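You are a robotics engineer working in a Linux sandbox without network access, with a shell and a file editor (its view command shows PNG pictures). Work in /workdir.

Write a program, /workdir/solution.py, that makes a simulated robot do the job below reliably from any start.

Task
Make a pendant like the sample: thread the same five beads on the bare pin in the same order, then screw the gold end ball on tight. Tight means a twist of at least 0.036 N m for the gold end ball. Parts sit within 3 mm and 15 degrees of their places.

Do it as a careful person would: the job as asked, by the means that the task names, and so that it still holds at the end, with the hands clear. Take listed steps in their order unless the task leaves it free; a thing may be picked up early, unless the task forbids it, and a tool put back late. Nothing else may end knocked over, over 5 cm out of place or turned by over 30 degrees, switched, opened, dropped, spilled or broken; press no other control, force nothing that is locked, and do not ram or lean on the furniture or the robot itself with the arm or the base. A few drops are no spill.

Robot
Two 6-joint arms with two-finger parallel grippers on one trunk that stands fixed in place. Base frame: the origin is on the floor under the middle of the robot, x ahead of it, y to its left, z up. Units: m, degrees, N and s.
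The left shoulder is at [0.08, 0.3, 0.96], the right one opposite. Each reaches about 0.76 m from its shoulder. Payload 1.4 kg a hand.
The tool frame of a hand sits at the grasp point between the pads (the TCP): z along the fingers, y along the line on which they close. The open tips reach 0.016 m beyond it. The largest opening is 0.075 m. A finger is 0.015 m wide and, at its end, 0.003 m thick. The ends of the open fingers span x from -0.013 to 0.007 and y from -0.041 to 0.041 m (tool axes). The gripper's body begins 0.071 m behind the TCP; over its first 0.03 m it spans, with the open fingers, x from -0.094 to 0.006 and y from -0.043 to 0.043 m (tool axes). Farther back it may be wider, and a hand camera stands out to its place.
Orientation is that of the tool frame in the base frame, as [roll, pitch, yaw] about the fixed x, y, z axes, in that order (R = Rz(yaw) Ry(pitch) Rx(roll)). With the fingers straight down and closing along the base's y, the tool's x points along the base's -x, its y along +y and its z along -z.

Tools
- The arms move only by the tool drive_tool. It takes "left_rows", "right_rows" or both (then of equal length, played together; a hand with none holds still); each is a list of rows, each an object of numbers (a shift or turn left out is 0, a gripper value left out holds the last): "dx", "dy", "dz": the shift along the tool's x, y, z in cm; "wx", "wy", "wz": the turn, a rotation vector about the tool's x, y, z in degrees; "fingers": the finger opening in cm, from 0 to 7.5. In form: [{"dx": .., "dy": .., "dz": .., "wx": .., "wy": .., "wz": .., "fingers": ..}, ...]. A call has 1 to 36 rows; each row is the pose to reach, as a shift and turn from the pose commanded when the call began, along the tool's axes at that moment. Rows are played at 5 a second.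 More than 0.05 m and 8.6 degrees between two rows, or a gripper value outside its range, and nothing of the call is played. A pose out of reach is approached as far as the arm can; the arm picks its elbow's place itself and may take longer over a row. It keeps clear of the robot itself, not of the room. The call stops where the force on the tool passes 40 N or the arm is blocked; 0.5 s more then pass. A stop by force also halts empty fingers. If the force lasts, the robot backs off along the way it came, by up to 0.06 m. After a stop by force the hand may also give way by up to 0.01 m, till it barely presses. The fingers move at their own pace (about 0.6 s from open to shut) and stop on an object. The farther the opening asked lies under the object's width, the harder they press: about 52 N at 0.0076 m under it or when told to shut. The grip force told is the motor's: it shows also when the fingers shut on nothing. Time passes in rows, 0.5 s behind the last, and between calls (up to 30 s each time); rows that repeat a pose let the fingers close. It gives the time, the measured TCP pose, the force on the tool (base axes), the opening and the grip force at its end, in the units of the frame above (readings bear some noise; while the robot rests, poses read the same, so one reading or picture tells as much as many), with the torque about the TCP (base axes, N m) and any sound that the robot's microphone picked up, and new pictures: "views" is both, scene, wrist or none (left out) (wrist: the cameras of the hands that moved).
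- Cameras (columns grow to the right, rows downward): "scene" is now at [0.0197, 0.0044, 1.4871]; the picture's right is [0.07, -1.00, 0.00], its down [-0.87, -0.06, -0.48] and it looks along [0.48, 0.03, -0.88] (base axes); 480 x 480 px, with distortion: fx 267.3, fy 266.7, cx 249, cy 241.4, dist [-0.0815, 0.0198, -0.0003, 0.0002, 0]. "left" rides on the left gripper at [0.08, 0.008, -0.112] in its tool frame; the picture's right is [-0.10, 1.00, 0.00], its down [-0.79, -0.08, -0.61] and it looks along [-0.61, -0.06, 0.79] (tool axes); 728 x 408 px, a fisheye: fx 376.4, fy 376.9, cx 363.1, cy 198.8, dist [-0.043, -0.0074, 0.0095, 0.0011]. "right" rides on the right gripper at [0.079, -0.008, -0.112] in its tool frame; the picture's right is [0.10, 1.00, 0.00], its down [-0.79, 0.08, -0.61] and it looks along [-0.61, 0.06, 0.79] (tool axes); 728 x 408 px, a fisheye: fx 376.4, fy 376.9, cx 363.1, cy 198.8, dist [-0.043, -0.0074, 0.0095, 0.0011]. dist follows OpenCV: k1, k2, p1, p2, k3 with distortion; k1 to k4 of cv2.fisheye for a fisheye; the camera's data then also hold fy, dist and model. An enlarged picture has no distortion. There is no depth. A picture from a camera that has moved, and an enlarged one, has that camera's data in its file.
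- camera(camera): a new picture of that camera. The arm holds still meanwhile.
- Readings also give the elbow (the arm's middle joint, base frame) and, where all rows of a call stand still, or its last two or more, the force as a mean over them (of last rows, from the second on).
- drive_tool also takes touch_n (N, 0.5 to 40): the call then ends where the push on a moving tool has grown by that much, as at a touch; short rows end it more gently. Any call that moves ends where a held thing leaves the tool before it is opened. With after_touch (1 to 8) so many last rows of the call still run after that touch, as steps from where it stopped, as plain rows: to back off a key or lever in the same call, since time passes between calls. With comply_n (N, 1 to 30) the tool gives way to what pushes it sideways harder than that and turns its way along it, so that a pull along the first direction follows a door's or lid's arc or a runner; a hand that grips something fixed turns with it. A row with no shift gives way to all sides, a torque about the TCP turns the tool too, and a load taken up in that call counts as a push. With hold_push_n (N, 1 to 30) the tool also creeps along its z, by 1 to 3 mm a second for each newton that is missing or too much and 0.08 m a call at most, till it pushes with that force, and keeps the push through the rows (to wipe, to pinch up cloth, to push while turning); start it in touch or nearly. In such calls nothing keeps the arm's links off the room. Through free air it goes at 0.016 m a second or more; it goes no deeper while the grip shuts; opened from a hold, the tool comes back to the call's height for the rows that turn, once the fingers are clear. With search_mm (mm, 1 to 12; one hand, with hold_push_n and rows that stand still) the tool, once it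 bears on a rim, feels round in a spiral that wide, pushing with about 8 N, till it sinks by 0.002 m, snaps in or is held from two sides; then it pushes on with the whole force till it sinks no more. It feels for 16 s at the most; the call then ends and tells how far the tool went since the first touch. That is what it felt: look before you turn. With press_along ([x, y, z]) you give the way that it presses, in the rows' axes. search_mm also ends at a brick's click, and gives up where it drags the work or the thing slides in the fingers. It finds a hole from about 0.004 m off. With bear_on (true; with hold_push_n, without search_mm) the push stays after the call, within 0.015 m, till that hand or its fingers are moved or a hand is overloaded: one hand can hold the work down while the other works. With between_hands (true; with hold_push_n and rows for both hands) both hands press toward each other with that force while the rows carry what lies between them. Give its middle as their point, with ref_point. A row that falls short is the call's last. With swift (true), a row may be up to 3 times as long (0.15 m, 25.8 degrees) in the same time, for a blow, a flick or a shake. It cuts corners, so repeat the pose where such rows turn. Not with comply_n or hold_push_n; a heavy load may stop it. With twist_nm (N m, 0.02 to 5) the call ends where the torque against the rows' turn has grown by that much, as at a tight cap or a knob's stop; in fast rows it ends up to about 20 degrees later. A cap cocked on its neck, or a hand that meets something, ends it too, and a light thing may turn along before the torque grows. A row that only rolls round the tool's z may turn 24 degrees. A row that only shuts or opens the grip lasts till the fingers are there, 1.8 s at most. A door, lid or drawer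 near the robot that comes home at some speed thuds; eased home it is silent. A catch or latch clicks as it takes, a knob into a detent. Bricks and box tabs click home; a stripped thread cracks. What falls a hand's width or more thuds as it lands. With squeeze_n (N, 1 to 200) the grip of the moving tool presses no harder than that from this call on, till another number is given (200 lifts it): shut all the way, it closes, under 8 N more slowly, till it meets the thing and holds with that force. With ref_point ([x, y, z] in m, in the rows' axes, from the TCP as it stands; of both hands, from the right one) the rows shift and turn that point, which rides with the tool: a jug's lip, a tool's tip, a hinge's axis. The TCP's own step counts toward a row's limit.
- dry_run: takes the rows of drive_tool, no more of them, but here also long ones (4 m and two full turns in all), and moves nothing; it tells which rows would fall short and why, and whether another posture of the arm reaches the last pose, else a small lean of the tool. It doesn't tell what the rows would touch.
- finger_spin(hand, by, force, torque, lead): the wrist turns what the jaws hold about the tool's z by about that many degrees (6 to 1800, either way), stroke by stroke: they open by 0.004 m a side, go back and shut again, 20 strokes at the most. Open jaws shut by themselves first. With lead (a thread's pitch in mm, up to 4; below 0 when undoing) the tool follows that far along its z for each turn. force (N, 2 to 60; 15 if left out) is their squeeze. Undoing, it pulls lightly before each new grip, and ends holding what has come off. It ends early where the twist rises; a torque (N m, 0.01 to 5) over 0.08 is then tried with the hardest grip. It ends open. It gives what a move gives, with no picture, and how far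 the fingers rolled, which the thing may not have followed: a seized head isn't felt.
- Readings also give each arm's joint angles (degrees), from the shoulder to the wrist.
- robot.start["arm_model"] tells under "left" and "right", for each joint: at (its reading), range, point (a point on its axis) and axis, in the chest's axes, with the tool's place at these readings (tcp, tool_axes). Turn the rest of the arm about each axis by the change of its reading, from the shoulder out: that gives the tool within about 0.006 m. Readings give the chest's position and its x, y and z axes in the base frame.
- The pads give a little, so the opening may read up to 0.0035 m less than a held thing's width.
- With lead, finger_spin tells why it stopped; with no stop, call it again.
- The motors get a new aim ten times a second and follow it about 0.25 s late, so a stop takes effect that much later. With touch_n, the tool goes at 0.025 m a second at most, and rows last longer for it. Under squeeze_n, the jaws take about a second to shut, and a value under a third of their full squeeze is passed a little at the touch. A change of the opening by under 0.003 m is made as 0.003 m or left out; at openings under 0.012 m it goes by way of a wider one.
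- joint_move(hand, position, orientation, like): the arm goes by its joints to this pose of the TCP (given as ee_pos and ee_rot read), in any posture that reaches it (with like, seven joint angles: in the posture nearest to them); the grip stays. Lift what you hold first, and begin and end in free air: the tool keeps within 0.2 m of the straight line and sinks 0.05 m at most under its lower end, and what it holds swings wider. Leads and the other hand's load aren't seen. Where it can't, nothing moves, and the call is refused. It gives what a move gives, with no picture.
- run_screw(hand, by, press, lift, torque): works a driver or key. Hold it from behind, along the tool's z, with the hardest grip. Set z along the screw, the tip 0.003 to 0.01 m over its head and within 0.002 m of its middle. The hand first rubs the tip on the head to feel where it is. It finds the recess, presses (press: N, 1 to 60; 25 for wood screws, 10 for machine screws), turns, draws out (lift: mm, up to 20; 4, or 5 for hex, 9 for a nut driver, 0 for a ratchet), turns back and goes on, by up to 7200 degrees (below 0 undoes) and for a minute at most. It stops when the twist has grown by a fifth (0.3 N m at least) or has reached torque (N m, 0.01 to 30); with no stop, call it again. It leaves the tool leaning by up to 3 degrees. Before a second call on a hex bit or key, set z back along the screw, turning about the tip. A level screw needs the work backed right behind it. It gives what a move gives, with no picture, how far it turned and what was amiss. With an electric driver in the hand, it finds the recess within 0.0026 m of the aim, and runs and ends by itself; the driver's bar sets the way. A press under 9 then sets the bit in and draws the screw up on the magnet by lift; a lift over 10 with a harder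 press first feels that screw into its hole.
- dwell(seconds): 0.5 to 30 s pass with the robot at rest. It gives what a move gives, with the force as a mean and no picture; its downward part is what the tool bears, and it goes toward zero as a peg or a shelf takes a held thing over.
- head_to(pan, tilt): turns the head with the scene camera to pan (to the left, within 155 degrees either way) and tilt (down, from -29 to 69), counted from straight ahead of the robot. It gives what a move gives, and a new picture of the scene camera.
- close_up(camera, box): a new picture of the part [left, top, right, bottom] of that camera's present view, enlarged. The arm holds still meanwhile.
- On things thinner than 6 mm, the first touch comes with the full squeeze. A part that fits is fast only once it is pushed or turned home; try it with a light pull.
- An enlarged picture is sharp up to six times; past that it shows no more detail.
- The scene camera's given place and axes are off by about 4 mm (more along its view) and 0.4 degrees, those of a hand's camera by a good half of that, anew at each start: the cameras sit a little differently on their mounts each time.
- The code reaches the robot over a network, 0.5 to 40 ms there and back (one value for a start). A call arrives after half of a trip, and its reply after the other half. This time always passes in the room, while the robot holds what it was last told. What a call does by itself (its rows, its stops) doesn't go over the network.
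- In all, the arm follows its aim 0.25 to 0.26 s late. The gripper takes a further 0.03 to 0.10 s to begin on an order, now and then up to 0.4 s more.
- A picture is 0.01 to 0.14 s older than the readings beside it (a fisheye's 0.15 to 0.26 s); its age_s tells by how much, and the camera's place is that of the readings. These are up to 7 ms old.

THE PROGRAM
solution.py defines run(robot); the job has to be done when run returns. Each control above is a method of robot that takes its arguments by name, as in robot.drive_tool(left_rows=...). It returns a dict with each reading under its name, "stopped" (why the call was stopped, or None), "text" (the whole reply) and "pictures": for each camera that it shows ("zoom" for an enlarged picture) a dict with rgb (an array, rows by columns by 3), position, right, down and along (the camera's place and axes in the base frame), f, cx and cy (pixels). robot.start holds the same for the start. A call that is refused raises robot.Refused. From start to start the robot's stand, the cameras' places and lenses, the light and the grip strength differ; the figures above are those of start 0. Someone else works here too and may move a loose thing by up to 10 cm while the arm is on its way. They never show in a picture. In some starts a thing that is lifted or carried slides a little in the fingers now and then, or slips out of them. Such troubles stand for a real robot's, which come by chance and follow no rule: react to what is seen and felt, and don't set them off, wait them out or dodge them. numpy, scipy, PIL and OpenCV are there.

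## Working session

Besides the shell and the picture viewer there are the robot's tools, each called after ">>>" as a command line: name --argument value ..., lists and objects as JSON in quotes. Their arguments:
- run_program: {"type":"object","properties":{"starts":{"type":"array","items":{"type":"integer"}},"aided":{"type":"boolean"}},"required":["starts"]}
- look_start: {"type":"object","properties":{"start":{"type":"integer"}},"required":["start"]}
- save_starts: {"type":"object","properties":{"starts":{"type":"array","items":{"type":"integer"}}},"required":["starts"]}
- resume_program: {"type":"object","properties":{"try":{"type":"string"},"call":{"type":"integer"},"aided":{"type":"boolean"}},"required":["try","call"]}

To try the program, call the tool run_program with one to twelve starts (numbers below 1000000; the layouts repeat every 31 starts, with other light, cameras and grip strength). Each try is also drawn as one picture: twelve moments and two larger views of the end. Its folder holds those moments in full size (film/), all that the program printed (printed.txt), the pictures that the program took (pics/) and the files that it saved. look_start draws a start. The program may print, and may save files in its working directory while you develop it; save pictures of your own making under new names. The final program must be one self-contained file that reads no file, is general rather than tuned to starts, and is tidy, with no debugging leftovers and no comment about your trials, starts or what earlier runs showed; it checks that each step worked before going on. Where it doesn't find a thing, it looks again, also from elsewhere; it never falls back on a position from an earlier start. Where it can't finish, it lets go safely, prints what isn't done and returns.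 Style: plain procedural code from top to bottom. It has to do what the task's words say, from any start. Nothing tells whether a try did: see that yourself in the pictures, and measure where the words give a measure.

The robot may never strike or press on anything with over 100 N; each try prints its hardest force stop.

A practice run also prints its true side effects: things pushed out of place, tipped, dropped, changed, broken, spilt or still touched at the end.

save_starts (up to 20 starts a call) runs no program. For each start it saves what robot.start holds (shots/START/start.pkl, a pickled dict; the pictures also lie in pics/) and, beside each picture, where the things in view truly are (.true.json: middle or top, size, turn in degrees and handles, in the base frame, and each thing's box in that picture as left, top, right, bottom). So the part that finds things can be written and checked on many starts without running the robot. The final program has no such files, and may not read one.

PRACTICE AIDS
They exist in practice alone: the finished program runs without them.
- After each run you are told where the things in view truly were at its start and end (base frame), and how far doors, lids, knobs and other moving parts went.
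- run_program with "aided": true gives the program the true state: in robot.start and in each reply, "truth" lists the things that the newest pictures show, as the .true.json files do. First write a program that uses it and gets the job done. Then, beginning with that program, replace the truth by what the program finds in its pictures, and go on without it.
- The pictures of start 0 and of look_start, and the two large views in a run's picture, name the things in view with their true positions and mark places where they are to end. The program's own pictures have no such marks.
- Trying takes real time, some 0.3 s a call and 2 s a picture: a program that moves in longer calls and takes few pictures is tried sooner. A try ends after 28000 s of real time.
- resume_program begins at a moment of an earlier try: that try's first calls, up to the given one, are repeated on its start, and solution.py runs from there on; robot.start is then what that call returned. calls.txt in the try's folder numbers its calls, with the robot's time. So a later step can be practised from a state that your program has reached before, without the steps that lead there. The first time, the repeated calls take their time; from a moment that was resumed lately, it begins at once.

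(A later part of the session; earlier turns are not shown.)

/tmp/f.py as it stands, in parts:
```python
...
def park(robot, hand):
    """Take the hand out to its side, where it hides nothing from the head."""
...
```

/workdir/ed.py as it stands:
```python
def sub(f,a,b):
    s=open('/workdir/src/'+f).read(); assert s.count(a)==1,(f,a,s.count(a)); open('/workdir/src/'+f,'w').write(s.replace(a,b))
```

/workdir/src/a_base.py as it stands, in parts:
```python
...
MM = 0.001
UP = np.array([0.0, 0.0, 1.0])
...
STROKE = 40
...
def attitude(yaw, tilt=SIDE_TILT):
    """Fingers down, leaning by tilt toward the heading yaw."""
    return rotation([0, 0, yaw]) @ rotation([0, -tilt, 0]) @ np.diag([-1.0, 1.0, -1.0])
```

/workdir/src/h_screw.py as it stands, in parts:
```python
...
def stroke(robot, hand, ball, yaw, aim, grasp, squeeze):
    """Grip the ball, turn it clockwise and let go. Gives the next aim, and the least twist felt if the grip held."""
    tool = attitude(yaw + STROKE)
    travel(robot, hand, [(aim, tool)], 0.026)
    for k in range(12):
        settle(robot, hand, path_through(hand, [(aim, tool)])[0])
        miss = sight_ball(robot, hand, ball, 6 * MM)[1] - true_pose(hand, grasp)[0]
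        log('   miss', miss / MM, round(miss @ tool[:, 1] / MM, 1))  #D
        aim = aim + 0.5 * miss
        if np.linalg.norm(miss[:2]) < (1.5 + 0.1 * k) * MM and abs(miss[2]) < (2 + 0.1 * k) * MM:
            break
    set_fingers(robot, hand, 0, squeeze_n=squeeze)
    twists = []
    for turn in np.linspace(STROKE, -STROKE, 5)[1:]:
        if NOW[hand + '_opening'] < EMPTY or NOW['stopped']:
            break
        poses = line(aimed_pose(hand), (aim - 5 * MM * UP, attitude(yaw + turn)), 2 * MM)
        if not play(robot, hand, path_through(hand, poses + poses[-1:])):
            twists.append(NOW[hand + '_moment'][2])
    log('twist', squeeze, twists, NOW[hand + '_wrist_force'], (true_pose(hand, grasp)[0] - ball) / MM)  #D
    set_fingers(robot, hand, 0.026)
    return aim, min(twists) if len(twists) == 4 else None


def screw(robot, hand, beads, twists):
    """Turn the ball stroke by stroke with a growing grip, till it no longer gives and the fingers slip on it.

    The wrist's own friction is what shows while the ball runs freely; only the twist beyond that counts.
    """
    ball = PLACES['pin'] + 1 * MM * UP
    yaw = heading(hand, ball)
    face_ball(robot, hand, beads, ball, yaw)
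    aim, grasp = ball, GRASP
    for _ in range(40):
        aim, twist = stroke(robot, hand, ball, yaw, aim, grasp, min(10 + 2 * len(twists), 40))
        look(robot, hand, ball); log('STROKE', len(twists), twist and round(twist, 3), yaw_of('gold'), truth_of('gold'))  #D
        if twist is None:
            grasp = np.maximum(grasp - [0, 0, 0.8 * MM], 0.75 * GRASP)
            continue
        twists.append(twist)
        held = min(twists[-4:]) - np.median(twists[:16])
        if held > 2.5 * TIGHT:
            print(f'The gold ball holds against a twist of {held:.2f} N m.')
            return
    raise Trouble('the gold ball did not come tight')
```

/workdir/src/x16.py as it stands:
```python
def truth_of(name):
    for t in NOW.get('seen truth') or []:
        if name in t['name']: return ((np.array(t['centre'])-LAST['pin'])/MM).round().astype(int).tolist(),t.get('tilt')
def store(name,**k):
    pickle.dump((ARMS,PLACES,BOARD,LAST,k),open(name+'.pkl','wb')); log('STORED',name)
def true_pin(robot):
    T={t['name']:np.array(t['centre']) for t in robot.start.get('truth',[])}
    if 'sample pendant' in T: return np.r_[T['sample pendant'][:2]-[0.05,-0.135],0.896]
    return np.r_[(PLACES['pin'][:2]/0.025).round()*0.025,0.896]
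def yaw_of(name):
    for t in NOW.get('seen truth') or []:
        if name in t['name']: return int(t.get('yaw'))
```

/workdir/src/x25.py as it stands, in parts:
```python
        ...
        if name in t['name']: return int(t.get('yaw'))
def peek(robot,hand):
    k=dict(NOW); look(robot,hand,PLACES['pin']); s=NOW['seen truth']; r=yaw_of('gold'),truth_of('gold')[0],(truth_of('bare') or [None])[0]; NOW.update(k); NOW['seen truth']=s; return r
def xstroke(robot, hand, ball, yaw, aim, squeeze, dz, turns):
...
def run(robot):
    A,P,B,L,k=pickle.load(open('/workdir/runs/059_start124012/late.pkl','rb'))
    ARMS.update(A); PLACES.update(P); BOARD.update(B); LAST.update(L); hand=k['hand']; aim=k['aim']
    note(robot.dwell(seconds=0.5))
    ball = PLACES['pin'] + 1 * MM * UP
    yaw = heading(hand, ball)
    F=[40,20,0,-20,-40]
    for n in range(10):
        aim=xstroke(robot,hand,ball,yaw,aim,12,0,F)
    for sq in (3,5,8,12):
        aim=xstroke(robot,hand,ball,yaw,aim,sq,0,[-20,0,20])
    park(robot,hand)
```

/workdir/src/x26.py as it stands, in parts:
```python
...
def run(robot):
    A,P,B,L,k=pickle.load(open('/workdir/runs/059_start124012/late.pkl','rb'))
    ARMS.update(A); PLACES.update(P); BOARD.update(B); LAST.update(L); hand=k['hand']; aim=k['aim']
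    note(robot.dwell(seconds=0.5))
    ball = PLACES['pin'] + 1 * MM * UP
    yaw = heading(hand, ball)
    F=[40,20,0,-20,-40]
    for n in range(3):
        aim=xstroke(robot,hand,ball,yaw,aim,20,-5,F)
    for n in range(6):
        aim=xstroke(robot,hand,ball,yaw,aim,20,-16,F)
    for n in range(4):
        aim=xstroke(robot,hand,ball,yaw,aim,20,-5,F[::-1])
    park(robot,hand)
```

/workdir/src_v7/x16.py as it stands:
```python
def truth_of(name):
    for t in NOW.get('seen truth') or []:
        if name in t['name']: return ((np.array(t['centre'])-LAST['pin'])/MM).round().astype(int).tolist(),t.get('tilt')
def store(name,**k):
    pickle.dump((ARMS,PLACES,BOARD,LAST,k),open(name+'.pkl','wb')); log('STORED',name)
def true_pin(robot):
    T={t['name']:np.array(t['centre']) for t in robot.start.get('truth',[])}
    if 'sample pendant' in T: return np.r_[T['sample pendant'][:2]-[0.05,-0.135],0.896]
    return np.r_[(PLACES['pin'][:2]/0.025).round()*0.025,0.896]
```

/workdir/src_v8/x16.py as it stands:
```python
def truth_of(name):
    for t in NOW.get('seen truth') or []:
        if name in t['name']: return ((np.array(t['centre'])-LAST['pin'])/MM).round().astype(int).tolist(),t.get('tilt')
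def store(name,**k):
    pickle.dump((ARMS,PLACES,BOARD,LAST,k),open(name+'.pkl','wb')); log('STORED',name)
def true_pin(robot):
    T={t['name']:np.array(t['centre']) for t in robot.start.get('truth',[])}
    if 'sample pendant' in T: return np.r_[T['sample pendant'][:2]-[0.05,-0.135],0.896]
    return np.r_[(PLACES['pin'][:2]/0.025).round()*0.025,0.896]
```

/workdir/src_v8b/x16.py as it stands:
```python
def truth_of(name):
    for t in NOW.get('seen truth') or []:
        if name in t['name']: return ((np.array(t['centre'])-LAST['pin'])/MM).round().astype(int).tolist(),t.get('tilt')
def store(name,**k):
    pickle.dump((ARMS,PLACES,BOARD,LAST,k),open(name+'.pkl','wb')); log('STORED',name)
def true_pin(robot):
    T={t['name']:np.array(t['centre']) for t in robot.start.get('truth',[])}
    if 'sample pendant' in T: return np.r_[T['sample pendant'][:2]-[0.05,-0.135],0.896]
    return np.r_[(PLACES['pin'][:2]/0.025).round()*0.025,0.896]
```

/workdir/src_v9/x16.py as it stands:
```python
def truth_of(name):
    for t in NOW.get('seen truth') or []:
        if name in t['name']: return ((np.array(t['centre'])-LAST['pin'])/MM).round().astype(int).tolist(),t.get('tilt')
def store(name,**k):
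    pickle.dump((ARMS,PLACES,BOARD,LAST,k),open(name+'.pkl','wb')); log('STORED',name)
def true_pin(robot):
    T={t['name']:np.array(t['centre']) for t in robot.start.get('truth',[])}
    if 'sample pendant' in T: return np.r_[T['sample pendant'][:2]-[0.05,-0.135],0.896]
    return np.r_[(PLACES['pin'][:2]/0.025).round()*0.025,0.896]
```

>>> resume_program --try "059_start124012" --call 429 --aided true

```text
start 124012: the program ran to its end; ended at 879 s after 208 calls; force stops 0; side effects: none; picture: runs/062_start124012/film.png
truly, at the start (base frame, m): green glass bead middle [0.455, -0.04, 0.824], turned -90.0 degrees; fluted silver bead middle [0.375, -0.26, 0.823], turned -90.0 degrees; white pearl bead middle [0.38, 0.005, 0.825], turned -90.0 degrees; pink glass bead middle [0.455, 0.005, 0.824], turned -90.0 degrees; black glass bead middle [0.38, -0.085, 0.823], turned -90.0 degrees; gold end ball middle [0.375, -0.305, 0.826], turned -90.0 degrees; sample pendant middle [0.475, -0.285, 0.861], turned -90.0 degrees; red glass bead middle [0.375, -0.215, 0.823], turned -90.0 degrees; bare pendant pin middle [0.425, -0.15, 0.857], turned -90.0 degrees; bead board middle [0.425, -0.15, 0.816], turned -90.0 degrees; terminal zero key middle [0.601, -0.3, 0.827], slid to -0.0 (shut 0.0, open 0.002); terminal clear key middle [0.601, -0.276, 0.827], slid to -0.0 (shut 0.0, open 0.002); terminal enter key middle [0.601, -0.324, 0.827], slid to -0.0 (shut 0.0, open 0.002); terminal eight key middle [0.622, -0.3, 0.827], slid to -0.0 (shut 0.0, open 0.002); terminal seven key middle [0.622, -0.276, 0.827], slid to -0.0 (shut 0.0, open 0.002); terminal nine key middle [0.622, -0.324, 0.827], slid to -0.0 (shut 0.0, open 0.002)
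truly, at the end (base frame, m): green glass bead middle [0.426, -0.15, 0.841], turned -96.0 degrees; fluted silver bead middle [0.426, -0.15, 0.851], turned -85.0 degrees; white pearl bead middle [0.426, -0.15, 0.862], turned -120.0 degrees; pink glass bead middle [0.426, -0.149, 0.874], turned -119.0 degrees; black glass bead middle [0.426, -0.149, 0.884], turned -151.0 degrees; gold end ball middle [0.426, -0.15, 0.895], turned 131.0 degrees; sample pendant middle [0.476, -0.285, 0.861], turned -90.0 degrees; red glass bead middle [0.376, -0.215, 0.823], turned -90.0 degrees; bead board middle [0.426, -0.15, 0.816], turned -90.0 degrees; terminal enter key middle [0.601, -0.324, 0.827], slid to -0.0 (shut 0.0, open 0.002); terminal zero key middle [0.601, -0.3, 0.827], slid to -0.0 (shut 0.0, open 0.002); terminal clear key middle [0.601, -0.276, 0.827], slid to -0.0 (shut 0.0, open 0.002); terminal nine key middle [0.622, -0.324, 0.827], slid to -0.0 (shut 0.0, open 0.002); terminal eight key middle [0.622, -0.3, 0.827], slid to -0.0 (shut 0.0, open 0.002); terminal seven key middle [0.622, -0.276, 0.827], slid to -0.0 (shut 0.0, open 0.002); terminal six key middle [0.643, -0.324, 0.827], slid to -0.0 (shut 0.0, open 0.002)
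truly, parts that move: terminal zero key slides from 0 (shut) to 2 (open) mm: -0 at the start, -0 to -0 on the way, -0 at the end; terminal clear key slides from 0 (shut) to 2 (open) mm: -0 at the start, -0 to -0 on the way, -0 at the end; terminal enter key slides from 0 (shut) to 2 (open) mm: -0 at the start, -0 to -0 on the way, -0 at the end; terminal eight key slides from 0 (shut) to 2 (open) mm: -0 at the start, -0 to -0 on the way, -0 at the end; terminal seven key slides from 0 (shut) to 2 (open) mm: -0 at the start, -0 to -0 on the way, -0 at the end; terminal nine key slides from 0 (shut) to 2 (open) mm: -0 at the start, -0 to -0 on the way, -0 at the end; terminal six key slides from 0 (shut) to 2 (open) mm: -0 at the start, -0 to -0 on the way, -0 at the end
```

```bash
cd /workdir; grep -E " X " runs/062*/dbg.txt | cut -c1-250
```

```text
 657.6 X 20 16.5 -5 105 86/-0.01/f2.3/z0 66/0.05/f4.1/z0 46/0.05/f0.7/z0 26/0.05/f0.8/z0 end 26 [1, 0, 0] [1, 0, -39] black -135
 674.3 X 20 16.6 -5 26 8/0.05/f2.3/z0 -12/0.04/f3.4/z0 -31/0.09/f1.0/z0 -50/0.06/f0.8/z0 end -50 [1, 0, 0] [1, 0, -39] black -136
 690.6 X 20 17.3 -5 -50 -70/0.02/f2.9/z0 -89/0.06/f4.6/z0 -108/0.11/f1.0/z0 -123/0.09/f0.6/z0 end -123 [1, 0, -1] [1, 0, -39] black -139
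 708.4 X 20 16.0 -16 -122 -123/0.04/f8.0/z-1 -142/0.02/f8.1/z-1 -162/0.05/f5.9/z-1 -180/0.05/f4.9/z-1 end -180 [1, 0, -1] [1, 0, -39] black -144
 725.4 X 20 17.0 -16 -180 170/0.06/f7.2/z-1 152/0.08/f8.7/z-1 132/0.10/f6.6/z-1 112/0.10/f3.6/z-1 end 112 [1, 0, -1] [1, 0, -39] black -152
 742.4 X 20 16.5 -16 112 104/0.02/f7.5/z-1 85/0.06/f8.2/z-1 67/0.13/f6.1/z-1 48/0.08/f5.4/z-1 end 48 [1, 0, -1] [1, 0, -39] black -158
 759.2 X 20 16.2 -16 48 44/0.06/f6.4/z-1 26/0.13/f6.9/z-1 9/0.11/f4.4/z-1 9/0.13/f3.6/z-1 end 9 [1, 0, -1] [1, 0, -39] black -161
 780.1 X 20 17.1 -16 9 9/0.04/f6.6/z-1 9/0.12/f7.2/z-1 9/0.08/f3.9/z-1 8/0.10/f3.2/z-1 end 9 [1, 0, -1] [1, 0, -39] black -162
 798.0 X 20 16.5 -16 9 9/0.09/f6.7/z-1 9/0.13/f5.4/z-1 9/0.16/f4.6/z-1 8/0.12/f2.5/z-1 end 9 [1, 0, -1] [1, 0, -39] black -164
 816.9 X 20 17.3 -5 9 27/-0.07/f2.0/z-1 45/-0.06/f3.1/z0 48/-0.10/f0.0/z0 49/-0.03/f-0.3/z-1 end 49 [1, 0, -1] [1, 0, -39] black -158
 833.0 X 20 17.1 -5 49 68/-0.07/f3.1/z-1 88/-0.05/f2.5/z-1 108/-0.04/f0.0/z-1 128/-0.03/f0.0/z-1 end 128 [1, 0, -1] [1, 0, -39] black -152
 852.9 X 20 28.6 -5 128 128/-0.07/f2.2/z0 130/-0.07/f3.2/z0 127/0.06/f1.9/z0 127/-0.04/f0.8/z0 end 127 [1, 0, -1] [1, 0, -39] black -154
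 871.9 X 20 17.5 -5 127 128/-0.08/f2.9/z0 130/-0.14/f2.7/z0 131/-0.14/f-0.9/z0 131/-0.09/f0.4/z0 end 131 [1, 0, -1] [1, 0, -39] black -151
```

```bash
cd /workdir; python3 - <<'EOF'
s=open('src/x25.py').read()
s=s[s.index('def peek'):s.index('    for n in range(10):')]
s+='''    for n in range(3):
        aim=xstroke(robot,hand,ball,yaw,aim,20,-5,F)
    for n in range(5):
        aim=xstroke(robot,hand,ball,yaw,aim,20,-16,F)
    store('firm',hand=hand,aim=aim)
    for sq in (3,4,6,8):
        aim=xstroke(robot,hand,ball,yaw,aim,sq,-3,[-10,-5,0,5,10,15])
    aim=xstroke(robot,hand,ball,yaw,aim,20,-12,[-15,-10,-5,0,5,10,15])
    for sq in (3,3,4,6,8,12,20):
        aim=xstroke(robot,hand,ball,yaw,aim,sq,-6,[15,5,-5,-15])
    park(robot,hand)
'''
open('src/x27.py','w').write(s)
EOF
./mk.sh x16.py x27.py && echo ok
```

```text
ok
```

>>> resume_program --try "059_start124012" --call 429 --aided true

```text
start 124012: the program ran to its end; ended at 950 s after 311 calls; force stops 0; side effects: none; picture: runs/063_start124012/film.png
truly, at the start (base frame, m): green glass bead middle [0.455, -0.04, 0.824], turned -90.0 degrees; fluted silver bead middle [0.375, -0.26, 0.823], turned -90.0 degrees; white pearl bead middle [0.38, 0.005, 0.825], turned -90.0 degrees; pink glass bead middle [0.455, 0.005, 0.824], turned -90.0 degrees; black glass bead middle [0.38, -0.085, 0.823], turned -90.0 degrees; gold end ball middle [0.375, -0.305, 0.826], turned -90.0 degrees; sample pendant middle [0.475, -0.285, 0.861], turned -90.0 degrees; red glass bead middle [0.375, -0.215, 0.823], turned -90.0 degrees; bare pendant pin middle [0.425, -0.15, 0.857], turned -90.0 degrees; bead board middle [0.425, -0.15, 0.816], turned -90.0 degrees; terminal zero key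 middle [0.601, -0.3, 0.827], slid to -0.0 (shut 0.0, open 0.002); terminal clear key middle [0.601, -0.276, 0.827], slid to -0.0 (shut 0.0, open 0.002); terminal enter key middle [0.601, -0.324, 0.827], slid to -0.0 (shut 0.0, open 0.002); terminal eight key middle [0.622, -0.3, 0.827], slid to -0.0 (shut 0.0, open 0.002); terminal seven key middle [0.622, -0.276, 0.827], slid to -0.0 (shut 0.0, open 0.002); terminal nine key middle [0.622, -0.324, 0.827], slid to -0.0 (shut 0.0, open 0.002)
truly, at the end (base frame, m): green glass bead middle [0.426, -0.149, 0.841], turned -106.0 degrees; fluted silver bead middle [0.426, -0.149, 0.851], turned -107.0 degrees; white pearl bead middle [0.426, -0.149, 0.862], turned -150.0 degrees; pink glass bead middle [0.427, -0.149, 0.874], turned -157.0 degrees; black glass bead middle [0.427, -0.149, 0.884], turned 167.0 degrees; gold end ball middle [0.426, -0.15, 0.895], turned 26.0 degrees; sample pendant middle [0.476, -0.285, 0.861], turned -90.0 degrees; red glass bead middle [0.376, -0.215, 0.823], turned -90.0 degrees; bead board middle [0.426, -0.15, 0.816], turned -90.0 degrees; terminal enter key middle [0.601, -0.324, 0.827], slid to -0.0 (shut 0.0, open 0.002); terminal zero key middle [0.601, -0.3, 0.827], slid to -0.0 (shut 0.0, open 0.002); terminal clear key middle [0.601, -0.276, 0.827], slid to -0.0 (shut 0.0, open 0.002); terminal nine key middle [0.622, -0.324, 0.827], slid to -0.0 (shut 0.0, open 0.002); terminal eight key middle [0.622, -0.3, 0.827], slid to -0.0 (shut 0.0, open 0.002); terminal seven key middle [0.622, -0.276, 0.827], slid to -0.0 (shut 0.0, open 0.002); terminal six key middle [0.643, -0.324, 0.827], slid to -0.0 (shut 0.0, open 0.002)
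truly, parts that move: terminal zero key slides from 0 (shut) to 2 (open) mm: -0 at the start, -0 to -0 on the way, -0 at the end; terminal clear key slides from 0 (shut) to 2 (open) mm: -0 at the start, -0 to -0 on the way, -0 at the end; terminal enter key slides from 0 (shut) to 2 (open) mm: -0 at the start, -0 to -0 on the way, -0 at the end; terminal eight key slides from 0 (shut) to 2 (open) mm: -0 at the start, -0 to -0 on the way, -0 at the end; terminal seven key slides from 0 (shut) to 2 (open) mm: -0 at the start, -0 to -0 on the way, -0 at the end; terminal nine key slides from 0 (shut) to 2 (open) mm: -0 at the start, -0 to -0 on the way, -0 at the end; terminal six key slides from 0 (shut) to 2 (open) mm: -0 at the start, -0 to -0 on the way, -0 at the end
```

```bash
cd /workdir; grep -E " X " runs/063*/dbg.txt | cut -c1-250
```

```text
 658.0 X 20 15.8 -5 105 86/-0.01/f4.6/z0 66/0.04/f3.4/z0 46/0.06/f1.2/z0 26/0.06/f0.2/z0 end 26 [1, 0, 0] [1, 0, -39] black -135
 674.3 X 20 16.6 -5 26 7/0.03/f4.1/z0 -12/0.05/f3.1/z0 -32/0.08/f0.6/z0 -51/0.04/f0.2/z0 end -51 [0, 0, 0] [0, 0, -39] black -149
 690.6 X 20 17.0 -5 -51 -71/0.07/f3.2/z0 -90/0.11/f2.9/z-1 -110/0.06/f2.1/z-1 -128/0.08/f0.5/z0 end -127 [0, 0, -1] [0, 0, -39] black -151
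 708.2 X 20 16.2 -16 -127 -127/0.03/f7.7/z-1 -143/0.03/f8.4/z-1 -160/0.02/f5.4/z-1 180/0.05/f4.0/z-1 end 180 [1, 0, -1] [1, 0, -39] black -160
 727.8 X 20 16.8 -16 180 178/0.05/f6.9/z-1 159/0.06/f7.9/z-1 147/0.09/f5.1/z-1 139/0.10/f3.3/z-1 end 139 [1, 0, -1] [1, 0, -39] black -167
 744.9 X 20 16.9 -16 139 137/0.04/f6.8/z-1 120/0.03/f8.6/z-1 103/0.08/f5.2/z-1 89/0.06/f4.3/z-1 end 89 [1, 0, -1] [1, 0, -39] black 177
 762.0 X 20 17.2 -16 89 81/0.04/f8.9/z-1 61/0.06/f8.0/z-1 42/0.08/f5.8/z-1 22/0.07/f5.3/z-1 end 22 [0, 0, -1] [0, 0, -39] black 170
 779.1 X 20 17.6 -16 22 17/0.07/f7.5/z-1 13/0.12/f6.1/z-1 13/0.07/f3.0/z-1 12/0.14/f2.7/z-1 end 13 [1, 0, -1] [1, 0, -39] black 168
 795.4 X 3 4.5 -3 13 14/-0.05/f0.1/z-1 14/-0.05/f1.1/z0 15/0.06/f0.5/z0 14/-0.02/f0.3/z-1 15/-0.03/f-0.3/z0 end 15 [1, 0, -1] [1, 0, -39] black 170
 808.8 X 4 4.4 -3 15 15/-0.05/f0.4/z-1 15/-0.04/f0.9/z0 15/-0.04/f0.1/z0 14/-0.02/f0.4/z-1 14/-0.04/f0.2/z0 end 14 [1, 0, -1] [1, 0, -39] black 169
 821.9 X 6 6.8 -3 14 15/-0.05/f1.1/z-1 15/0.00/f1.3/z-1 15/-0.07/f0.6/z0 15/-0.07/f-0.6/z0 15/-0.07/f0.0/z0 end 15 [1, 0, -1] [1, 0, -39] black 170
 837.8 X 8 5.0 -3 15 15/-0.07/f1.8/z-1 15/-0.05/f1.3/z-1 15/-0.05/f0.7/z0 15/-0.04/f-0.8/z0 15/-0.04/f-0.1/z0 end 15 [1, 0, -1] [1, 0, -39] black 170
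 853.2 X 20 16.6 -12 15 19/-0.05/f4.7/z-1 24/-0.05/f5.6/z-1 29/-0.03/f5.3/z-1 33/-0.06/f5.0/z-1 36/-0.04/f-1.0/z-1 41/-0.07/f1.6/z-1 end 41 [1, 0, -1] [1, 0, -39] black 174
 864.2 X 3 2.7 -6 41 40/0.03/f0.2/z-1 40/0.04/f1.9/z-1 37/0.06/f0.5/z-1 end 38 [1, 0, -1] [1, 0, -39] black 171
 875.9 X 3 4.8 -6 38 40/0.04/f2.1/z-1 39/0.10/f2.9/z-1 36/0.05/f0.0/z-1 end 37 [1, 0, -1] [1, 0, -39] black 170
 891.2 X 4 5.1 -6 37 39/0.00/f1.5/z-1 38/0.04/f1.2/z-1 35/0.08/f0.3/z-1 end 35 [1, 0, -1] [1, 0, -39] black 170
 902.8 X 6 4.7 -6 35 36/0.08/f1.6/z-1 35/0.04/f0.7/z-1 32/0.08/f-0.1/z-1 end 32 [1, 0, -1] [1, 0, -39] black 169
 914.6 X 8 6.6 -6 32 33/0.05/f1.3/z-1 33/0.06/f1.7/z-1 29/0.07/f0.6/z-1 end 29 [1, 0, -1] [1, 0, -39] black 166
 929.4 X 12 8.8 -6 30 31/0.00/f3.3/z-1 31/0.03/f1.2/z-1 29/0.11/f0.4/z-1 end 29 [1, 0, -1] [1, 0, -39] black 166
 941.6 X 20 16.9 -6 30 31/0.07/f2.9/z-1 31/0.07/f0.1/z-1 26/0.04/f0.3/z-1 end 26 [1, 0, -1] [1, 0, -39] black 167
```

```bash
cd /workdir; for s in 3101 3195; do grep -n -B6 -A6 "STROKE .* None" runs/061_start$s/dbg.txt | cut -c1-200; echo; done; grep -c stopped runs/061*/dbg.txt; grep -h stopped runs/061*/dbg.txt
```

```text
396- 868.3    ball 0.51 [1.13 2.14 1.53] ([0, 0, -1], 0) ([0, 0, -39], 0)
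397- 868.3    miss [0.98 0.37 0.5 ] -0.9
398- 870.1    fingers right 0 0.0126 31.5  []
399- 873.5    stopped right stopped in row 5 (right hand): the held thing left the tool; the commanded pose is now the measured one
400- 873.5 twist 40 [0.22] [-0.7, -0.8, 0.1] [-0.5  -0.02  8.35]
401- 874.9    fingers right 0.026 0.0259 0.3  []
402: 874.9 STROKE 24 None 111 ([0, 0, -1], 0)
403- 879.6    ball 0.5 [0.32 1.94 1.5 ] ([0, 0, -1], 0) ([0, 0, -39], 0)
404- 879.6    miss [-2.64 -2.83 -1.78] 2.1
405- 882.2    ball 0.51 [0.89 1.9  1.54] ([0, 0, -1], 0) ([0, 0, -39], 0)
406- 882.2    miss [1.11 0.16 5.58] -1.1
407- 884.9    ball 0.48 [0.12 2.16 3.07] ([0, 0, -1], 0) ([0, 0, -39], 0)
408- 884.9    miss [-1.   -1.81 -2.19] 0.7

380- 856.6    ball 0.46 [1.13 3.15 1.45] ([0, 0, -1], 0) ([0, 0, -39], 0)
381- 856.6    miss [-0.4   0.89 -0.31] 0.5
382- 858.3    fingers right 0 0.0127 36.0  []
383- 865.0    stopped right stopped in row 3 (right hand): the held thing left the tool; the commanded pose is now the measured one
384- 865.0 twist 40 [0.22, 0.24, 0.09] [-0.4, 0.1, 1.5] [-5.76  0.48  5.88]
385- 866.5    fingers right 0.026 0.026 0.1  []
386: 866.5 STROKE 22 None 136 ([0, 0, -1], 0)
387- 872.3    ball 0.48 [0.73 3.15 1.45] ([0, 0, -1], 0) ([0, 0, -39], 0)
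388- 872.3    miss [-1.71  1.21  0.02] 1.8
389- 875.1    ball 0.47 [0.44 3.39 1.43] ([0, 0, -1], 0) ([0, 0, -39], 0)
390- 875.1    miss [-1.87 -0.09 -0.4 ] 1.8
391- 877.8    ball 0.45 [0.4  3.23 1.47] ([0, 0, -1], 0) ([0, 0, -39], 0)
392- 877.8    miss [-0.03  1.06  1.73] 0.1

runs/061_start217013/dbg.txt:0
runs/061_start3101/dbg.txt:1
runs/061_start3138/dbg.txt:0
runs/061_start3168/dbg.txt:0
runs/061_start3195/dbg.txt:1
runs/061_start714256/dbg.txt:0
 873.5    stopped right stopped in row 5 (right hand): the held thing left the tool; the commanded pose is now the measured one
 865.0    stopped right stopped in row 3 (right hand): the held thing left the tool; the commanded pose is now the measured one
```

```bash
cd /workdir; python3 - <<'EOF'
from ed import sub
f='h_screw.py'
sub(f,'''    """Grip the ball, turn it clockwise and let go. Gives the next aim, and the least twist felt if the grip held."""''',
'''    """Grip the ball, press it down, turn it clockwise and let go.

    Gives the next aim, and the least twist that was felt unless the grip was lost.
    """''')
sub(f,'''    twists = []
    for turn in np.linspace(STROKE, -STROKE, 5)[1:]:''','''    twists, low = [], aim - (1 + 0.4 * squeeze) * MM * UP
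    for turn in np.linspace(STROKE, -STROKE, 5):''')
sub(f,"(aim - 5 * MM * UP, attitude(yaw + turn))","(low, attitude(yaw + turn))")
sub(f,"return aim, min(twists) if len(twists) == 4 else None","return aim, min(twists[1:]) if len(twists) == 5 else None")
sub(f,"held = min(twists[-4:])","held = min(twists[-3:])")
EOF
sed -n '/^def stroke/,$p' src/h_screw.py; ./mk.sh x16.py && echo ok
```

```text
def stroke(robot, hand, ball, yaw, aim, grasp, squeeze):
    """Grip the ball, press it down, turn it clockwise and let go.

    Gives the next aim, and the least twist that was felt unless the grip was lost.
    """
    tool = attitude(yaw + STROKE)
    travel(robot, hand, [(aim, tool)], 0.026)
    for k in range(12):
        settle(robot, hand, path_through(hand, [(aim, tool)])[0])
        miss = sight_ball(robot, hand, ball, 6 * MM)[1] - true_pose(hand, grasp)[0]
        log('   miss', miss / MM, round(miss @ tool[:, 1] / MM, 1))  #D
        aim = aim + 0.5 * miss
        if np.linalg.norm(miss[:2]) < (1.5 + 0.1 * k) * MM and abs(miss[2]) < (2 + 0.1 * k) * MM:
            break
    set_fingers(robot, hand, 0, squeeze_n=squeeze)
    twists, low = [], aim - (1 + 0.4 * squeeze) * MM * UP
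    for turn in np.linspace(STROKE, -STROKE, 5):
        if NOW[hand + '_opening'] < EMPTY or NOW['stopped']:
            break
        poses = line(aimed_pose(hand), (low, attitude(yaw + turn)), 2 * MM)
        if not play(robot, hand, path_through(hand, poses + poses[-1:])):
            twists.append(NOW[hand + '_moment'][2])
    log('twist', squeeze, twists, NOW[hand + '_wrist_force'], (true_pose(hand, grasp)[0] - ball) / MM)  #D
    set_fingers(robot, hand, 0.026)
    return aim, min(twists[1:]) if len(twists) == 5 else None


def screw(robot, hand, beads, twists):
    """Turn the ball stroke by stroke with a growing grip, till it no longer gives and the fingers slip on it.

    The wrist's own friction is what shows while the ball runs freely; only the twist beyond that counts.
    """
    ball = PLACES['pin'] + 1 * MM * UP
    yaw = heading(hand, ball)
    face_ball(robot, hand, beads, ball, yaw)
    aim, grasp = ball, GRASP
    for _ in range(40):
        aim, twist = stroke(robot, hand, ball, yaw, aim, grasp, min(10 + 2 * len(twists), 40))
        look(robot, hand, ball); log('STROKE', len(twists), twist and round(twist, 3), yaw_of('gold'), truth_of('gold'))  #D
        if twist is None:
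            grasp = np.maximum(grasp - [0, 0, 0.8 * MM], 0.75 * GRASP)
            continue
        twists.append(twist)
        held = min(twists[-3:]) - np.median(twists[:16])
        if held > 2.5 * TIGHT:
            print(f'The gold ball holds against a twist of {held:.2f} N m.')
            return
    raise Trouble('the gold ball did not come tight')
ok
```

>>> run_program --starts '[714256,217013,3101,3138,3168,3195]' --aided true

```text
start 714256: the program ran to its end; ended at 1148 s after 698 calls; force stops 0; side effects: none; picture: runs/064_start714256/film.png
truly, at the start (base frame, m): green glass bead middle [0.555, 0.11, 0.824], turned -90.0 degrees; fluted silver bead middle [0.475, -0.11, 0.823], turned -90.0 degrees; white pearl bead middle [0.48, 0.155, 0.825], turned -90.0 degrees; pink glass bead middle [0.555, 0.155, 0.824], turned -90.0 degrees; black glass bead middle [0.48, 0.065, 0.823], turned -90.0 degrees; gold end ball middle [0.475, -0.155, 0.826], turned -90.0 degrees; blue glass bead middle [0.48, 0.11, 0.824], turned -90.0 degrees; sample pendant middle [0.575, -0.135, 0.861], turned -90.0 degrees; red glass bead middle [0.475, -0.065, 0.823], turned -90.0 degrees; packing drawer middle [0.603, 0.25, 0.699], slid to 0.0 (shut 0.0, open 0.28); bare pendant pin middle [0.525, 0.0, 0.857], turned -90.0 degrees; bead board middle [0.525, 0.0, 0.816], turned -90.0 degrees; terminal enter key middle [0.701, -0.174, 0.827], slid to -0.0 (shut 0.0, open 0.002); terminal zero key middle [0.701, -0.15, 0.827], slid to -0.0 (shut 0.0, open 0.002); terminal nine key middle [0.722, -0.174, 0.827], slid to -0.0 (shut 0.0, open 0.002); terminal clear key middle [0.701, -0.126, 0.827], slid to -0.0 (shut 0.0, open 0.002)
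truly, at the end (base frame, m): green glass bead middle [0.529, 0.001, 0.841], turned -101.0 degrees; fluted silver bead middle [0.528, 0.001, 0.851], turned -91.0 degrees; white pearl bead middle [0.528, 0.002, 0.862], turned -125.0 degrees; pink glass bead middle [0.528, 0.002, 0.874], turned -131.0 degrees; black glass bead middle [0.528, 0.002, 0.884], turned -117.0 degrees; gold end ball middle [0.528, 0.001, 0.895], turned -5.0 degrees; sample pendant middle [0.577, -0.134, 0.861], turned -91.0 degrees; blue glass bead middle [0.486, 0.112, 0.824], turned -91.0 degrees; red glass bead middle [0.478, -0.063, 0.823], turned -91.0 degrees; packing drawer middle [0.603, 0.25, 0.699], slid to 0.0 (shut 0.0, open 0.28); terminal enter key middle [0.701, -0.174, 0.827], slid to -0.0 (shut 0.0, open 0.002)
truly, parts that move: packing drawer slides from 0 (shut) to 280 (open) mm: 0 at the start, 0 to 0 on the way, 0 at the end; terminal enter key slides from 0 (shut) to 2 (open) mm: -0 at the start, -0 to -0 on the way, -0 at the end; terminal zero key slides from 0 (shut) to 2 (open) mm: -0 at the start, -0 to -0 on the way, -0 at the end; terminal nine key slides from 0 (shut) to 2 (open) mm: -0 at the start, -0 to -0 on the way, -0 at the end; terminal clear key slides from 0 (shut) to 2 (open) mm: -0 at the start, -0 to -0 on the way, -0 at the end; terminal eight key slides from 0 (shut) to 2 (open) mm: -0 at the start, -0 to -0 on the way, -0 at the end; terminal seven key slides from 0 (shut) to 2 (open) mm: -0 at the start, -0 to -0 on the way, -0 at the end; pink ring box lid turns from 0 (shut) to 100 (open) degrees: -0 at the start, -0 to -0 on the way, -0 at the end
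The gold ball holds against a twist of 0.10 N m.
Done: green, silver, white, pink, black and the gold ball, screwed tight.

start 217013: the program ran to its end; ended at 808 s after 519 calls; force stops 0; side effects: none; picture: runs/064_start217013/film.png
truly, at the start (base frame, m): green glass bead middle [0.505, 0.01, 0.824], turned -90.0 degrees; fluted silver bead middle [0.425, -0.21, 0.823], turned -90.0 degrees; white pearl bead middle [0.43, 0.055, 0.825], turned -90.0 degrees; pink glass bead middle [0.505, 0.055, 0.824], turned -90.0 degrees; black glass bead middle [0.43, -0.035, 0.823], turned -90.0 degrees; gold end ball middle [0.425, -0.255, 0.826], turned -90.0 degrees; sample pendant middle [0.525, -0.235, 0.861], turned -90.0 degrees; red glass bead middle [0.425, -0.165, 0.823], turned -90.0 degrees; bare pendant pin middle [0.475, -0.1, 0.857], turned -90.0 degrees; bead board middle [0.475, -0.1, 0.816], turned -90.0 degrees; terminal enter key middle [0.651, -0.274, 0.827], slid to -0.0 (shut 0.0, open 0.002); terminal zero key middle [0.651, -0.25, 0.827], slid to -0.0 (shut 0.0, open 0.002); terminal clear key middle [0.651, -0.226, 0.827], slid to -0.0 (shut 0.0, open 0.002); terminal nine key middle [0.672, -0.274, 0.827], slid to -0.0 (shut 0.0, open 0.002); terminal eight key middle [0.672, -0.25, 0.827], slid to -0.0 (shut 0.0, open 0.002); packing drawer middle [0.553, 0.15, 0.699], slid to 0.0 (shut 0.0, open 0.28)
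truly, at the end (base frame, m): green glass bead middle [0.476, -0.099, 0.841], turned -100.0 degrees; fluted silver bead middle [0.477, -0.099, 0.851], turned -72.0 degrees; white pearl bead middle [0.477, -0.1, 0.862], turned -112.0 degrees; pink glass bead middle [0.477, -0.1, 0.874], turned -110.0 degrees; black glass bead middle [0.477, -0.1, 0.884], turned -113.0 degrees; gold end ball middle [0.476, -0.1, 0.895], turned 141.0 degrees; sample pendant middle [0.526, -0.235, 0.861], turned -90.0 degrees; red glass bead middle [0.426, -0.165, 0.823], turned -90.0 degrees; bare pendant pin middle [0.476, -0.1, 0.857], turned -91.0 degrees; bead board middle [0.476, -0.1, 0.816], turned -90.0 degrees; terminal enter key middle [0.651, -0.274, 0.827], slid to -0.0 (shut 0.0, open 0.002); terminal zero key middle [0.651, -0.25, 0.827], slid to -0.0 (shut 0.0, open 0.002); terminal nine key middle [0.672, -0.274, 0.827], slid to -0.0 (shut 0.0, open 0.002); terminal clear key middle [0.651, -0.226, 0.827], slid to -0.0 (shut 0.0, open 0.002); terminal eight key middle [0.672, -0.25, 0.827], slid to -0.0 (shut 0.0, open 0.002); terminal six key middle [0.693, -0.274, 0.827], slid to -0.0 (shut 0.0, open 0.002)
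truly, parts that move: terminal enter key slides from 0 (shut) to 2 (open) mm: -0 at the start, -0 to -0 on the way, -0 at the end; terminal zero key slides from 0 (shut) to 2 (open) mm: -0 at the start, -0 to -0 on the way, -0 at the end; terminal clear key slides from 0 (shut) to 2 (open) mm: -0 at the start, -0 to -0 on the way, -0 at the end; terminal nine key slides from 0 (shut) to 2 (open) mm: -0 at the start, -0 to -0 on the way, -0 at the end; terminal eight key slides from 0 (shut) to 2 (open) mm: -0 at the start, -0 to -0 on the way, -0 at the end; packing drawer slides from 0 (shut) to 280 (open) mm: 0 at the start, 0 to 0 on the way, 0 at the end; terminal seven key slides from 0 (shut) to 2 (open) mm: -0 at the start, -0 to -0 on the way, -0 at the end; pink ring box lid turns from 0 (shut) to 100 (open) degrees: -0 at the start, -0 to -0 on the way, -0 at the end
The gold ball holds against a twist of 0.12 N m.
Done: green, silver, white, pink, black and the gold ball, screwed tight.

start 3101: the program ran to its end; ended at 993 s after 634 calls; force stops 0; side effects: none; picture: runs/064_start3101/film.png
truly, at the start (base frame, m): green glass bead middle [0.505, 0.16, 0.824], turned -90.0 degrees; fluted silver bead middle [0.425, -0.06, 0.823], turned -90.0 degrees; white pearl bead middle [0.43, 0.205, 0.825], turned -90.0 degrees; pink glass bead middle [0.505, 0.205, 0.824], turned -90.0 degrees; black glass bead middle [0.43, 0.115, 0.823], turned -90.0 degrees; gold end ball middle [0.425, -0.105, 0.826], turned -90.0 degrees; blue glass bead middle [0.43, 0.16, 0.824], turned -90.0 degrees; packing drawer middle [0.553, 0.3, 0.699], slid to 0.0 (shut 0.0, open 0.28); sample pendant middle [0.525, -0.085, 0.861], turned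 -90.0 degrees; bare pendant pin middle [0.475, 0.05, 0.857], turned -90.0 degrees; bead board middle [0.475, 0.05, 0.816], turned -90.0 degrees; red glass bead middle [0.425, -0.015, 0.823], turned -90.0 degrees; terminal enter key middle [0.651, -0.124, 0.827], slid to -0.0 (shut 0.0, open 0.002); terminal zero key middle [0.651, -0.1, 0.827], slid to -0.0 (shut 0.0, open 0.002); terminal nine key middle [0.672, -0.124, 0.827], slid to -0.0 (shut 0.0, open 0.002); terminal clear key middle [0.651, -0.076, 0.827], slid to -0.0 (shut 0.0, open 0.002)
truly, at the end (base frame, m): green glass bead middle [0.475, 0.051, 0.841], turned -106.0 degrees; fluted silver bead middle [0.476, 0.05, 0.851], turned -86.0 degrees; white pearl bead middle [0.476, 0.05, 0.862], turned -134.0 degrees; pink glass bead middle [0.476, 0.05, 0.874], turned -131.0 degrees; black glass bead middle [0.476, 0.05, 0.884], turned -106.0 degrees; gold end ball middle [0.476, 0.051, 0.895], turned 126.0 degrees; blue glass bead middle [0.431, 0.161, 0.824], turned -90.0 degrees; packing drawer middle [0.553, 0.3, 0.699], slid to 0.0 (shut 0.0, open 0.28); sample pendant middle [0.526, -0.084, 0.861], turned -90.0 degrees; bare pendant pin middle [0.476, 0.051, 0.857], turned -91.0 degrees; red glass bead middle [0.426, -0.014, 0.823], turned -90.0 degrees; bead board middle [0.476, 0.051, 0.816], turned -90.0 degrees; terminal enter key middle [0.651, -0.124, 0.827], slid to -0.0 (shut 0.0, open 0.002)
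truly, parts that move: packing drawer slides from 0 (shut) to 280 (open) mm: 0 at the start, 0 to 0 on the way, 0 at the end; terminal enter key slides from 0 (shut) to 2 (open) mm: -0 at the start, -0 to -0 on the way, -0 at the end; terminal zero key slides from 0 (shut) to 2 (open) mm: -0 at the start, -0 to -0 on the way, -0 at the end; terminal nine key slides from 0 (shut) to 2 (open) mm: -0 at the start, -0 to -0 on the way, -0 at the end; terminal clear key slides from 0 (shut) to 2 (open) mm: -0 at the start, -0 to -0 on the way, -0 at the end; terminal eight key slides from 0 (shut) to 2 (open) mm: -0 at the start, -0 to -0 on the way, -0 at the end; terminal six key slides from 0 (shut) to 2 (open) mm: -0 at the start, -0 to -0 on the way, -0 at the end; terminal seven key slides from 0 (shut) to 2 (open) mm: -0 at the start, -0 to -0 on the way, -0 at the end
The gold ball holds against a twist of 0.12 N m.
Done: green, silver, white, pink, black and the gold ball, screwed tight.

start 3138: the program ran to its end; ended at 1208 s after 754 calls; force stops 0; side effects: none; picture: runs/064_start3138/film.png
truly, at the start (base frame, m): green glass bead middle [0.555, 0.11, 0.824], turned -90.0 degrees; fluted silver bead middle [0.475, -0.11, 0.823], turned -90.0 degrees; white pearl bead middle [0.48, 0.155, 0.825], turned -90.0 degrees; pink glass bead middle [0.555, 0.155, 0.824], turned -90.0 degrees; black glass bead middle [0.48, 0.065, 0.823], turned -90.0 degrees; gold end ball middle [0.475, -0.155, 0.826], turned -90.0 degrees; blue glass bead middle [0.48, 0.11, 0.824], turned -90.0 degrees; sample pendant middle [0.575, -0.135, 0.861], turned -90.0 degrees; red glass bead middle [0.475, -0.065, 0.823], turned -90.0 degrees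; packing drawer middle [0.603, 0.25, 0.699], slid to 0.0 (shut 0.0, open 0.28); bare pendant pin middle [0.525, 0.0, 0.857], turned -90.0 degrees; bead board middle [0.525, 0.0, 0.816], turned -90.0 degrees; terminal enter key middle [0.701, -0.174, 0.827], slid to -0.0 (shut 0.0, open 0.002); terminal zero key middle [0.701, -0.15, 0.827], slid to -0.0 (shut 0.0, open 0.002); terminal clear key middle [0.701, -0.126, 0.827], slid to -0.0 (shut 0.0, open 0.002); terminal eight key middle [0.722, -0.15, 0.827], slid to -0.0 (shut 0.0, open 0.002)
truly, at the end (base frame, m): green glass bead middle [0.527, 0.001, 0.841], turned -103.0 degrees; fluted silver bead middle [0.527, 0.001, 0.851], turned -88.0 degrees; white pearl bead middle [0.527, 0.001, 0.862], turned -115.0 degrees; pink glass bead middle [0.526, 0.001, 0.874], turned -130.0 degrees; black glass bead middle [0.526, 0.001, 0.884], turned -119.0 degrees; gold end ball middle [0.527, 0.001, 0.895], turned -4.0 degrees; blue glass bead middle [0.482, 0.111, 0.824], turned -90.0 degrees; sample pendant middle [0.576, -0.134, 0.861], turned -90.0 degrees; red glass bead middle [0.477, -0.064, 0.823], turned -90.0 degrees; packing drawer middle [0.603, 0.25, 0.699], slid to 0.0 (shut 0.0, open 0.28)
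truly, parts that move: packing drawer slides from 0 (shut) to 280 (open) mm: 0 at the start, 0 to 0 on the way, 0 at the end; terminal enter key slides from 0 (shut) to 2 (open) mm: -0 at the start, -0 to -0 on the way, -0 at the end; terminal zero key slides from 0 (shut) to 2 (open) mm: -0 at the start, -0 to -0 on the way, -0 at the end; terminal clear key slides from 0 (shut) to 2 (open) mm: -0 at the start, -0 to -0 on the way, -0 at the end; terminal eight key slides from 0 (shut) to 2 (open) mm: -0 at the start, -0 to -0 on the way, -0 at the end; terminal seven key slides from 0 (shut) to 2 (open) mm: -0 at the start, -0 to -0 on the way, -0 at the end; pink ring box lid turns from 0 (shut) to 100 (open) degrees: -0 at the start, -0 to -0 on the way, -0 at the end; terminal nine key slides from 0 (shut) to 2 (open) mm: -0 at the start, -0 to -0 on the way, -0 at the end
The gold ball holds against a twist of 0.11 N m.
Done: green, silver, white, pink, black and the gold ball, screwed tight.

start 3168: the program ran to its end; ended at 997 s after 614 calls; force stops 0; side effects: none; picture: runs/064_start3168/film.png
truly, at the start (base frame, m): green glass bead middle [0.405, 0.06, 0.824], turned -90.0 degrees; fluted silver bead middle [0.325, -0.16, 0.823], turned -90.0 degrees; white pearl bead middle [0.33, 0.105, 0.825], turned -90.0 degrees; pink glass bead middle [0.405, 0.105, 0.824], turned -90.0 degrees; black glass bead middle [0.33, 0.015, 0.823], turned -90.0 degrees; gold end ball middle [0.325, -0.205, 0.826], turned -90.0 degrees; sample pendant middle [0.425, -0.185, 0.861], turned -90.0 degrees; terminal enter key middle [0.551, -0.224, 0.827], slid to -0.0 (shut 0.0, open 0.002); terminal zero key middle [0.551, -0.2,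 0.827], slid to -0.0 (shut 0.0, open 0.002); terminal nine key middle [0.572, -0.224, 0.827], slid to -0.0 (shut 0.0, open 0.002); terminal clear key middle [0.551, -0.176, 0.827], slid to -0.0 (shut 0.0, open 0.002); terminal eight key middle [0.572, -0.2, 0.827], slid to -0.0 (shut 0.0, open 0.002); red glass bead middle [0.325, -0.115, 0.823], turned -90.0 degrees; terminal six key middle [0.593, -0.224, 0.827], slid to -0.0 (shut 0.0, open 0.002); packing drawer middle [0.453, 0.2, 0.699], slid to 0.0 (shut 0.0, open 0.28); terminal seven key middle [0.572, -0.176, 0.827], slid to -0.0 (shut 0.0, open 0.002)
truly, at the end (base frame, m): green glass bead middle [0.378, -0.048, 0.841], turned -104.0 degrees; fluted silver bead middle [0.378, -0.048, 0.851], turned -99.0 degrees; white pearl bead middle [0.378, -0.048, 0.862], turned -104.0 degrees; pink glass bead middle [0.378, -0.048, 0.874], turned -124.0 degrees; black glass bead middle [0.378, -0.048, 0.884], turned -123.0 degrees; gold end ball middle [0.378, -0.048, 0.895], turned 3.0 degrees; sample pendant middle [0.427, -0.183, 0.861], turned -90.0 degrees; terminal enter key middle [0.551, -0.224, 0.827], slid to -0.0 (shut 0.0, open 0.002); red glass bead middle [0.328, -0.113, 0.823], turned -90.0 degrees; terminal zero key middle [0.551, -0.2, 0.827], slid to -0.0 (shut 0.0, open 0.002); terminal nine key middle [0.572, -0.224, 0.827], slid to -0.0 (shut 0.0, open 0.002); terminal eight key middle [0.572, -0.2, 0.827], slid to -0.0 (shut 0.0, open 0.002); terminal clear key middle [0.551, -0.176, 0.827], slid to -0.0 (shut 0.0, open 0.002); terminal six key middle [0.593, -0.224, 0.827], slid to -0.0 (shut 0.0, open 0.002); terminal seven key middle [0.572, -0.176, 0.827], slid to -0.0 (shut 0.0, open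 0.002); terminal five key middle [0.593, -0.2, 0.827], slid to -0.0 (shut 0.0, open 0.002)
truly, parts that move: terminal enter key slides from 0 (shut) to 2 (open) mm: -0 at the start, -0 to -0 on the way, -0 at the end; terminal zero key slides from 0 (shut) to 2 (open) mm: -0 at the start, -0 to -0 on the way, -0 at the end; terminal nine key slides from 0 (shut) to 2 (open) mm: -0 at the start, -0 to -0 on the way, -0 at the end; terminal clear key slides from 0 (shut) to 2 (open) mm: -0 at the start, -0 to -0 on the way, -0 at the end; terminal eight key slides from 0 (shut) to 2 (open) mm: -0 at the start, -0 to -0 on the way, -0 at the end; terminal six key slides from 0 (shut) to 2 (open) mm: -0 at the start, -0 to -0 on the way, -0 at the end; packing drawer slides from 0 (shut) to 280 (open) mm: 0 at the start, 0 to 0 on the way, 0 at the end; terminal seven key slides from 0 (shut) to 2 (open) mm: -0 at the start, -0 to -0 on the way, -0 at the end
The gold ball holds against a twist of 0.14 N m.
Done: green, silver, white, pink, black and the gold ball, screwed tight.

start 3195: the program ran to its end; ended at 926 s after 575 calls; force stops 0; side effects: none; picture: runs/064_start3195/film.png
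truly, at the start (base frame, m): green glass bead middle [0.455, 0.16, 0.824], turned -90.0 degrees; fluted silver bead middle [0.375, -0.06, 0.823], turned -90.0 degrees; white pearl bead middle [0.38, 0.205, 0.825], turned -90.0 degrees; pink glass bead middle [0.455, 0.205, 0.824], turned -90.0 degrees; black glass bead middle [0.38, 0.115, 0.823], turned -90.0 degrees; gold end ball middle [0.375, -0.105, 0.826], turned -90.0 degrees; blue glass bead middle [0.38, 0.16, 0.824], turned -90.0 degrees; packing drawer middle [0.503, 0.3, 0.699], slid to 0.0 (shut 0.0, open 0.28); sample pendant middle [0.475, -0.085, 0.861], turned -90.0 degrees; bare pendant pin middle [0.425, 0.05, 0.857], turned -90.0 degrees; bead board middle [0.425, 0.05, 0.816], turned -90.0 degrees; terminal enter key middle [0.601, -0.124, 0.827], slid to -0.0 (shut 0.0, open 0.002); terminal zero key middle [0.601, -0.1, 0.827], slid to -0.0 (shut 0.0, open 0.002); terminal nine key middle [0.622, -0.124, 0.827], slid to -0.0 (shut 0.0, open 0.002); red glass bead middle [0.375, -0.015, 0.823], turned -90.0 degrees; terminal eight key middle [0.622, -0.1, 0.827], slid to -0.0 (shut 0.0, open 0.002)
truly, at the end (base frame, m): green glass bead middle [0.426, 0.05, 0.841], turned -102.0 degrees; fluted silver bead middle [0.426, 0.051, 0.851], turned -80.0 degrees; white pearl bead middle [0.426, 0.05, 0.862], turned -106.0 degrees; pink glass bead middle [0.425, 0.051, 0.874], turned -119.0 degrees; black glass bead middle [0.425, 0.05, 0.884], turned -102.0 degrees; gold end ball middle [0.426, 0.051, 0.895], turned 147.0 degrees; blue glass bead middle [0.381, 0.161, 0.824], turned -90.0 degrees; packing drawer middle [0.503, 0.3, 0.699], slid to 0.0 (shut 0.0, open 0.28); sample pendant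 middle [0.476, -0.084, 0.861], turned -90.0 degrees; bare pendant pin middle [0.426, 0.051, 0.857], turned -91.0 degrees; bead board middle [0.426, 0.051, 0.816], turned -90.0 degrees; terminal enter key middle [0.601, -0.124, 0.827], slid to -0.0 (shut 0.0, open 0.002); red glass bead middle [0.376, -0.014, 0.823], turned -90.0 degrees; terminal nine key middle [0.622, -0.124, 0.827], slid to -0.0 (shut 0.0, open 0.002); terminal zero key middle [0.601, -0.1, 0.827], slid to -0.0 (shut 0.0, open 0.002); terminal six key middle [0.643, -0.124, 0.827], slid to -0.0 (shut 0.0, open 0.002)
truly, parts that move: packing drawer slides from 0 (shut) to 280 (open) mm: 0 at the start, 0 to 0 on the way, 0 at the end; terminal enter key slides from 0 (shut) to 2 (open) mm: -0 at the start, -0 to -0 on the way, -0 at the end; terminal zero key slides from 0 (shut) to 2 (open) mm: -0 at the start, -0 to -0 on the way, -0 at the end; terminal nine key slides from 0 (shut) to 2 (open) mm: -0 at the start, -0 to -0 on the way, -0 at the end; terminal eight key slides from 0 (shut) to 2 (open) mm: -0 at the start, -0 to -0 on the way, -0 at the end; terminal six key slides from 0 (shut) to 2 (open) mm: -0 at the start, -0 to -0 on the way, -0 at the end; terminal clear key slides from 0 (shut) to 2 (open) mm: -0 at the start, -0 to -0 on the way, -0 at the end; terminal five key slides from 0 (shut) to 2 (open) mm: -0 at the start, -0 to -0 on the way, -0 at the end
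The gold ball holds against a twist of 0.13 N m.
Done: green, silver, white, pink, black and the gold ball, screwed tight.
```

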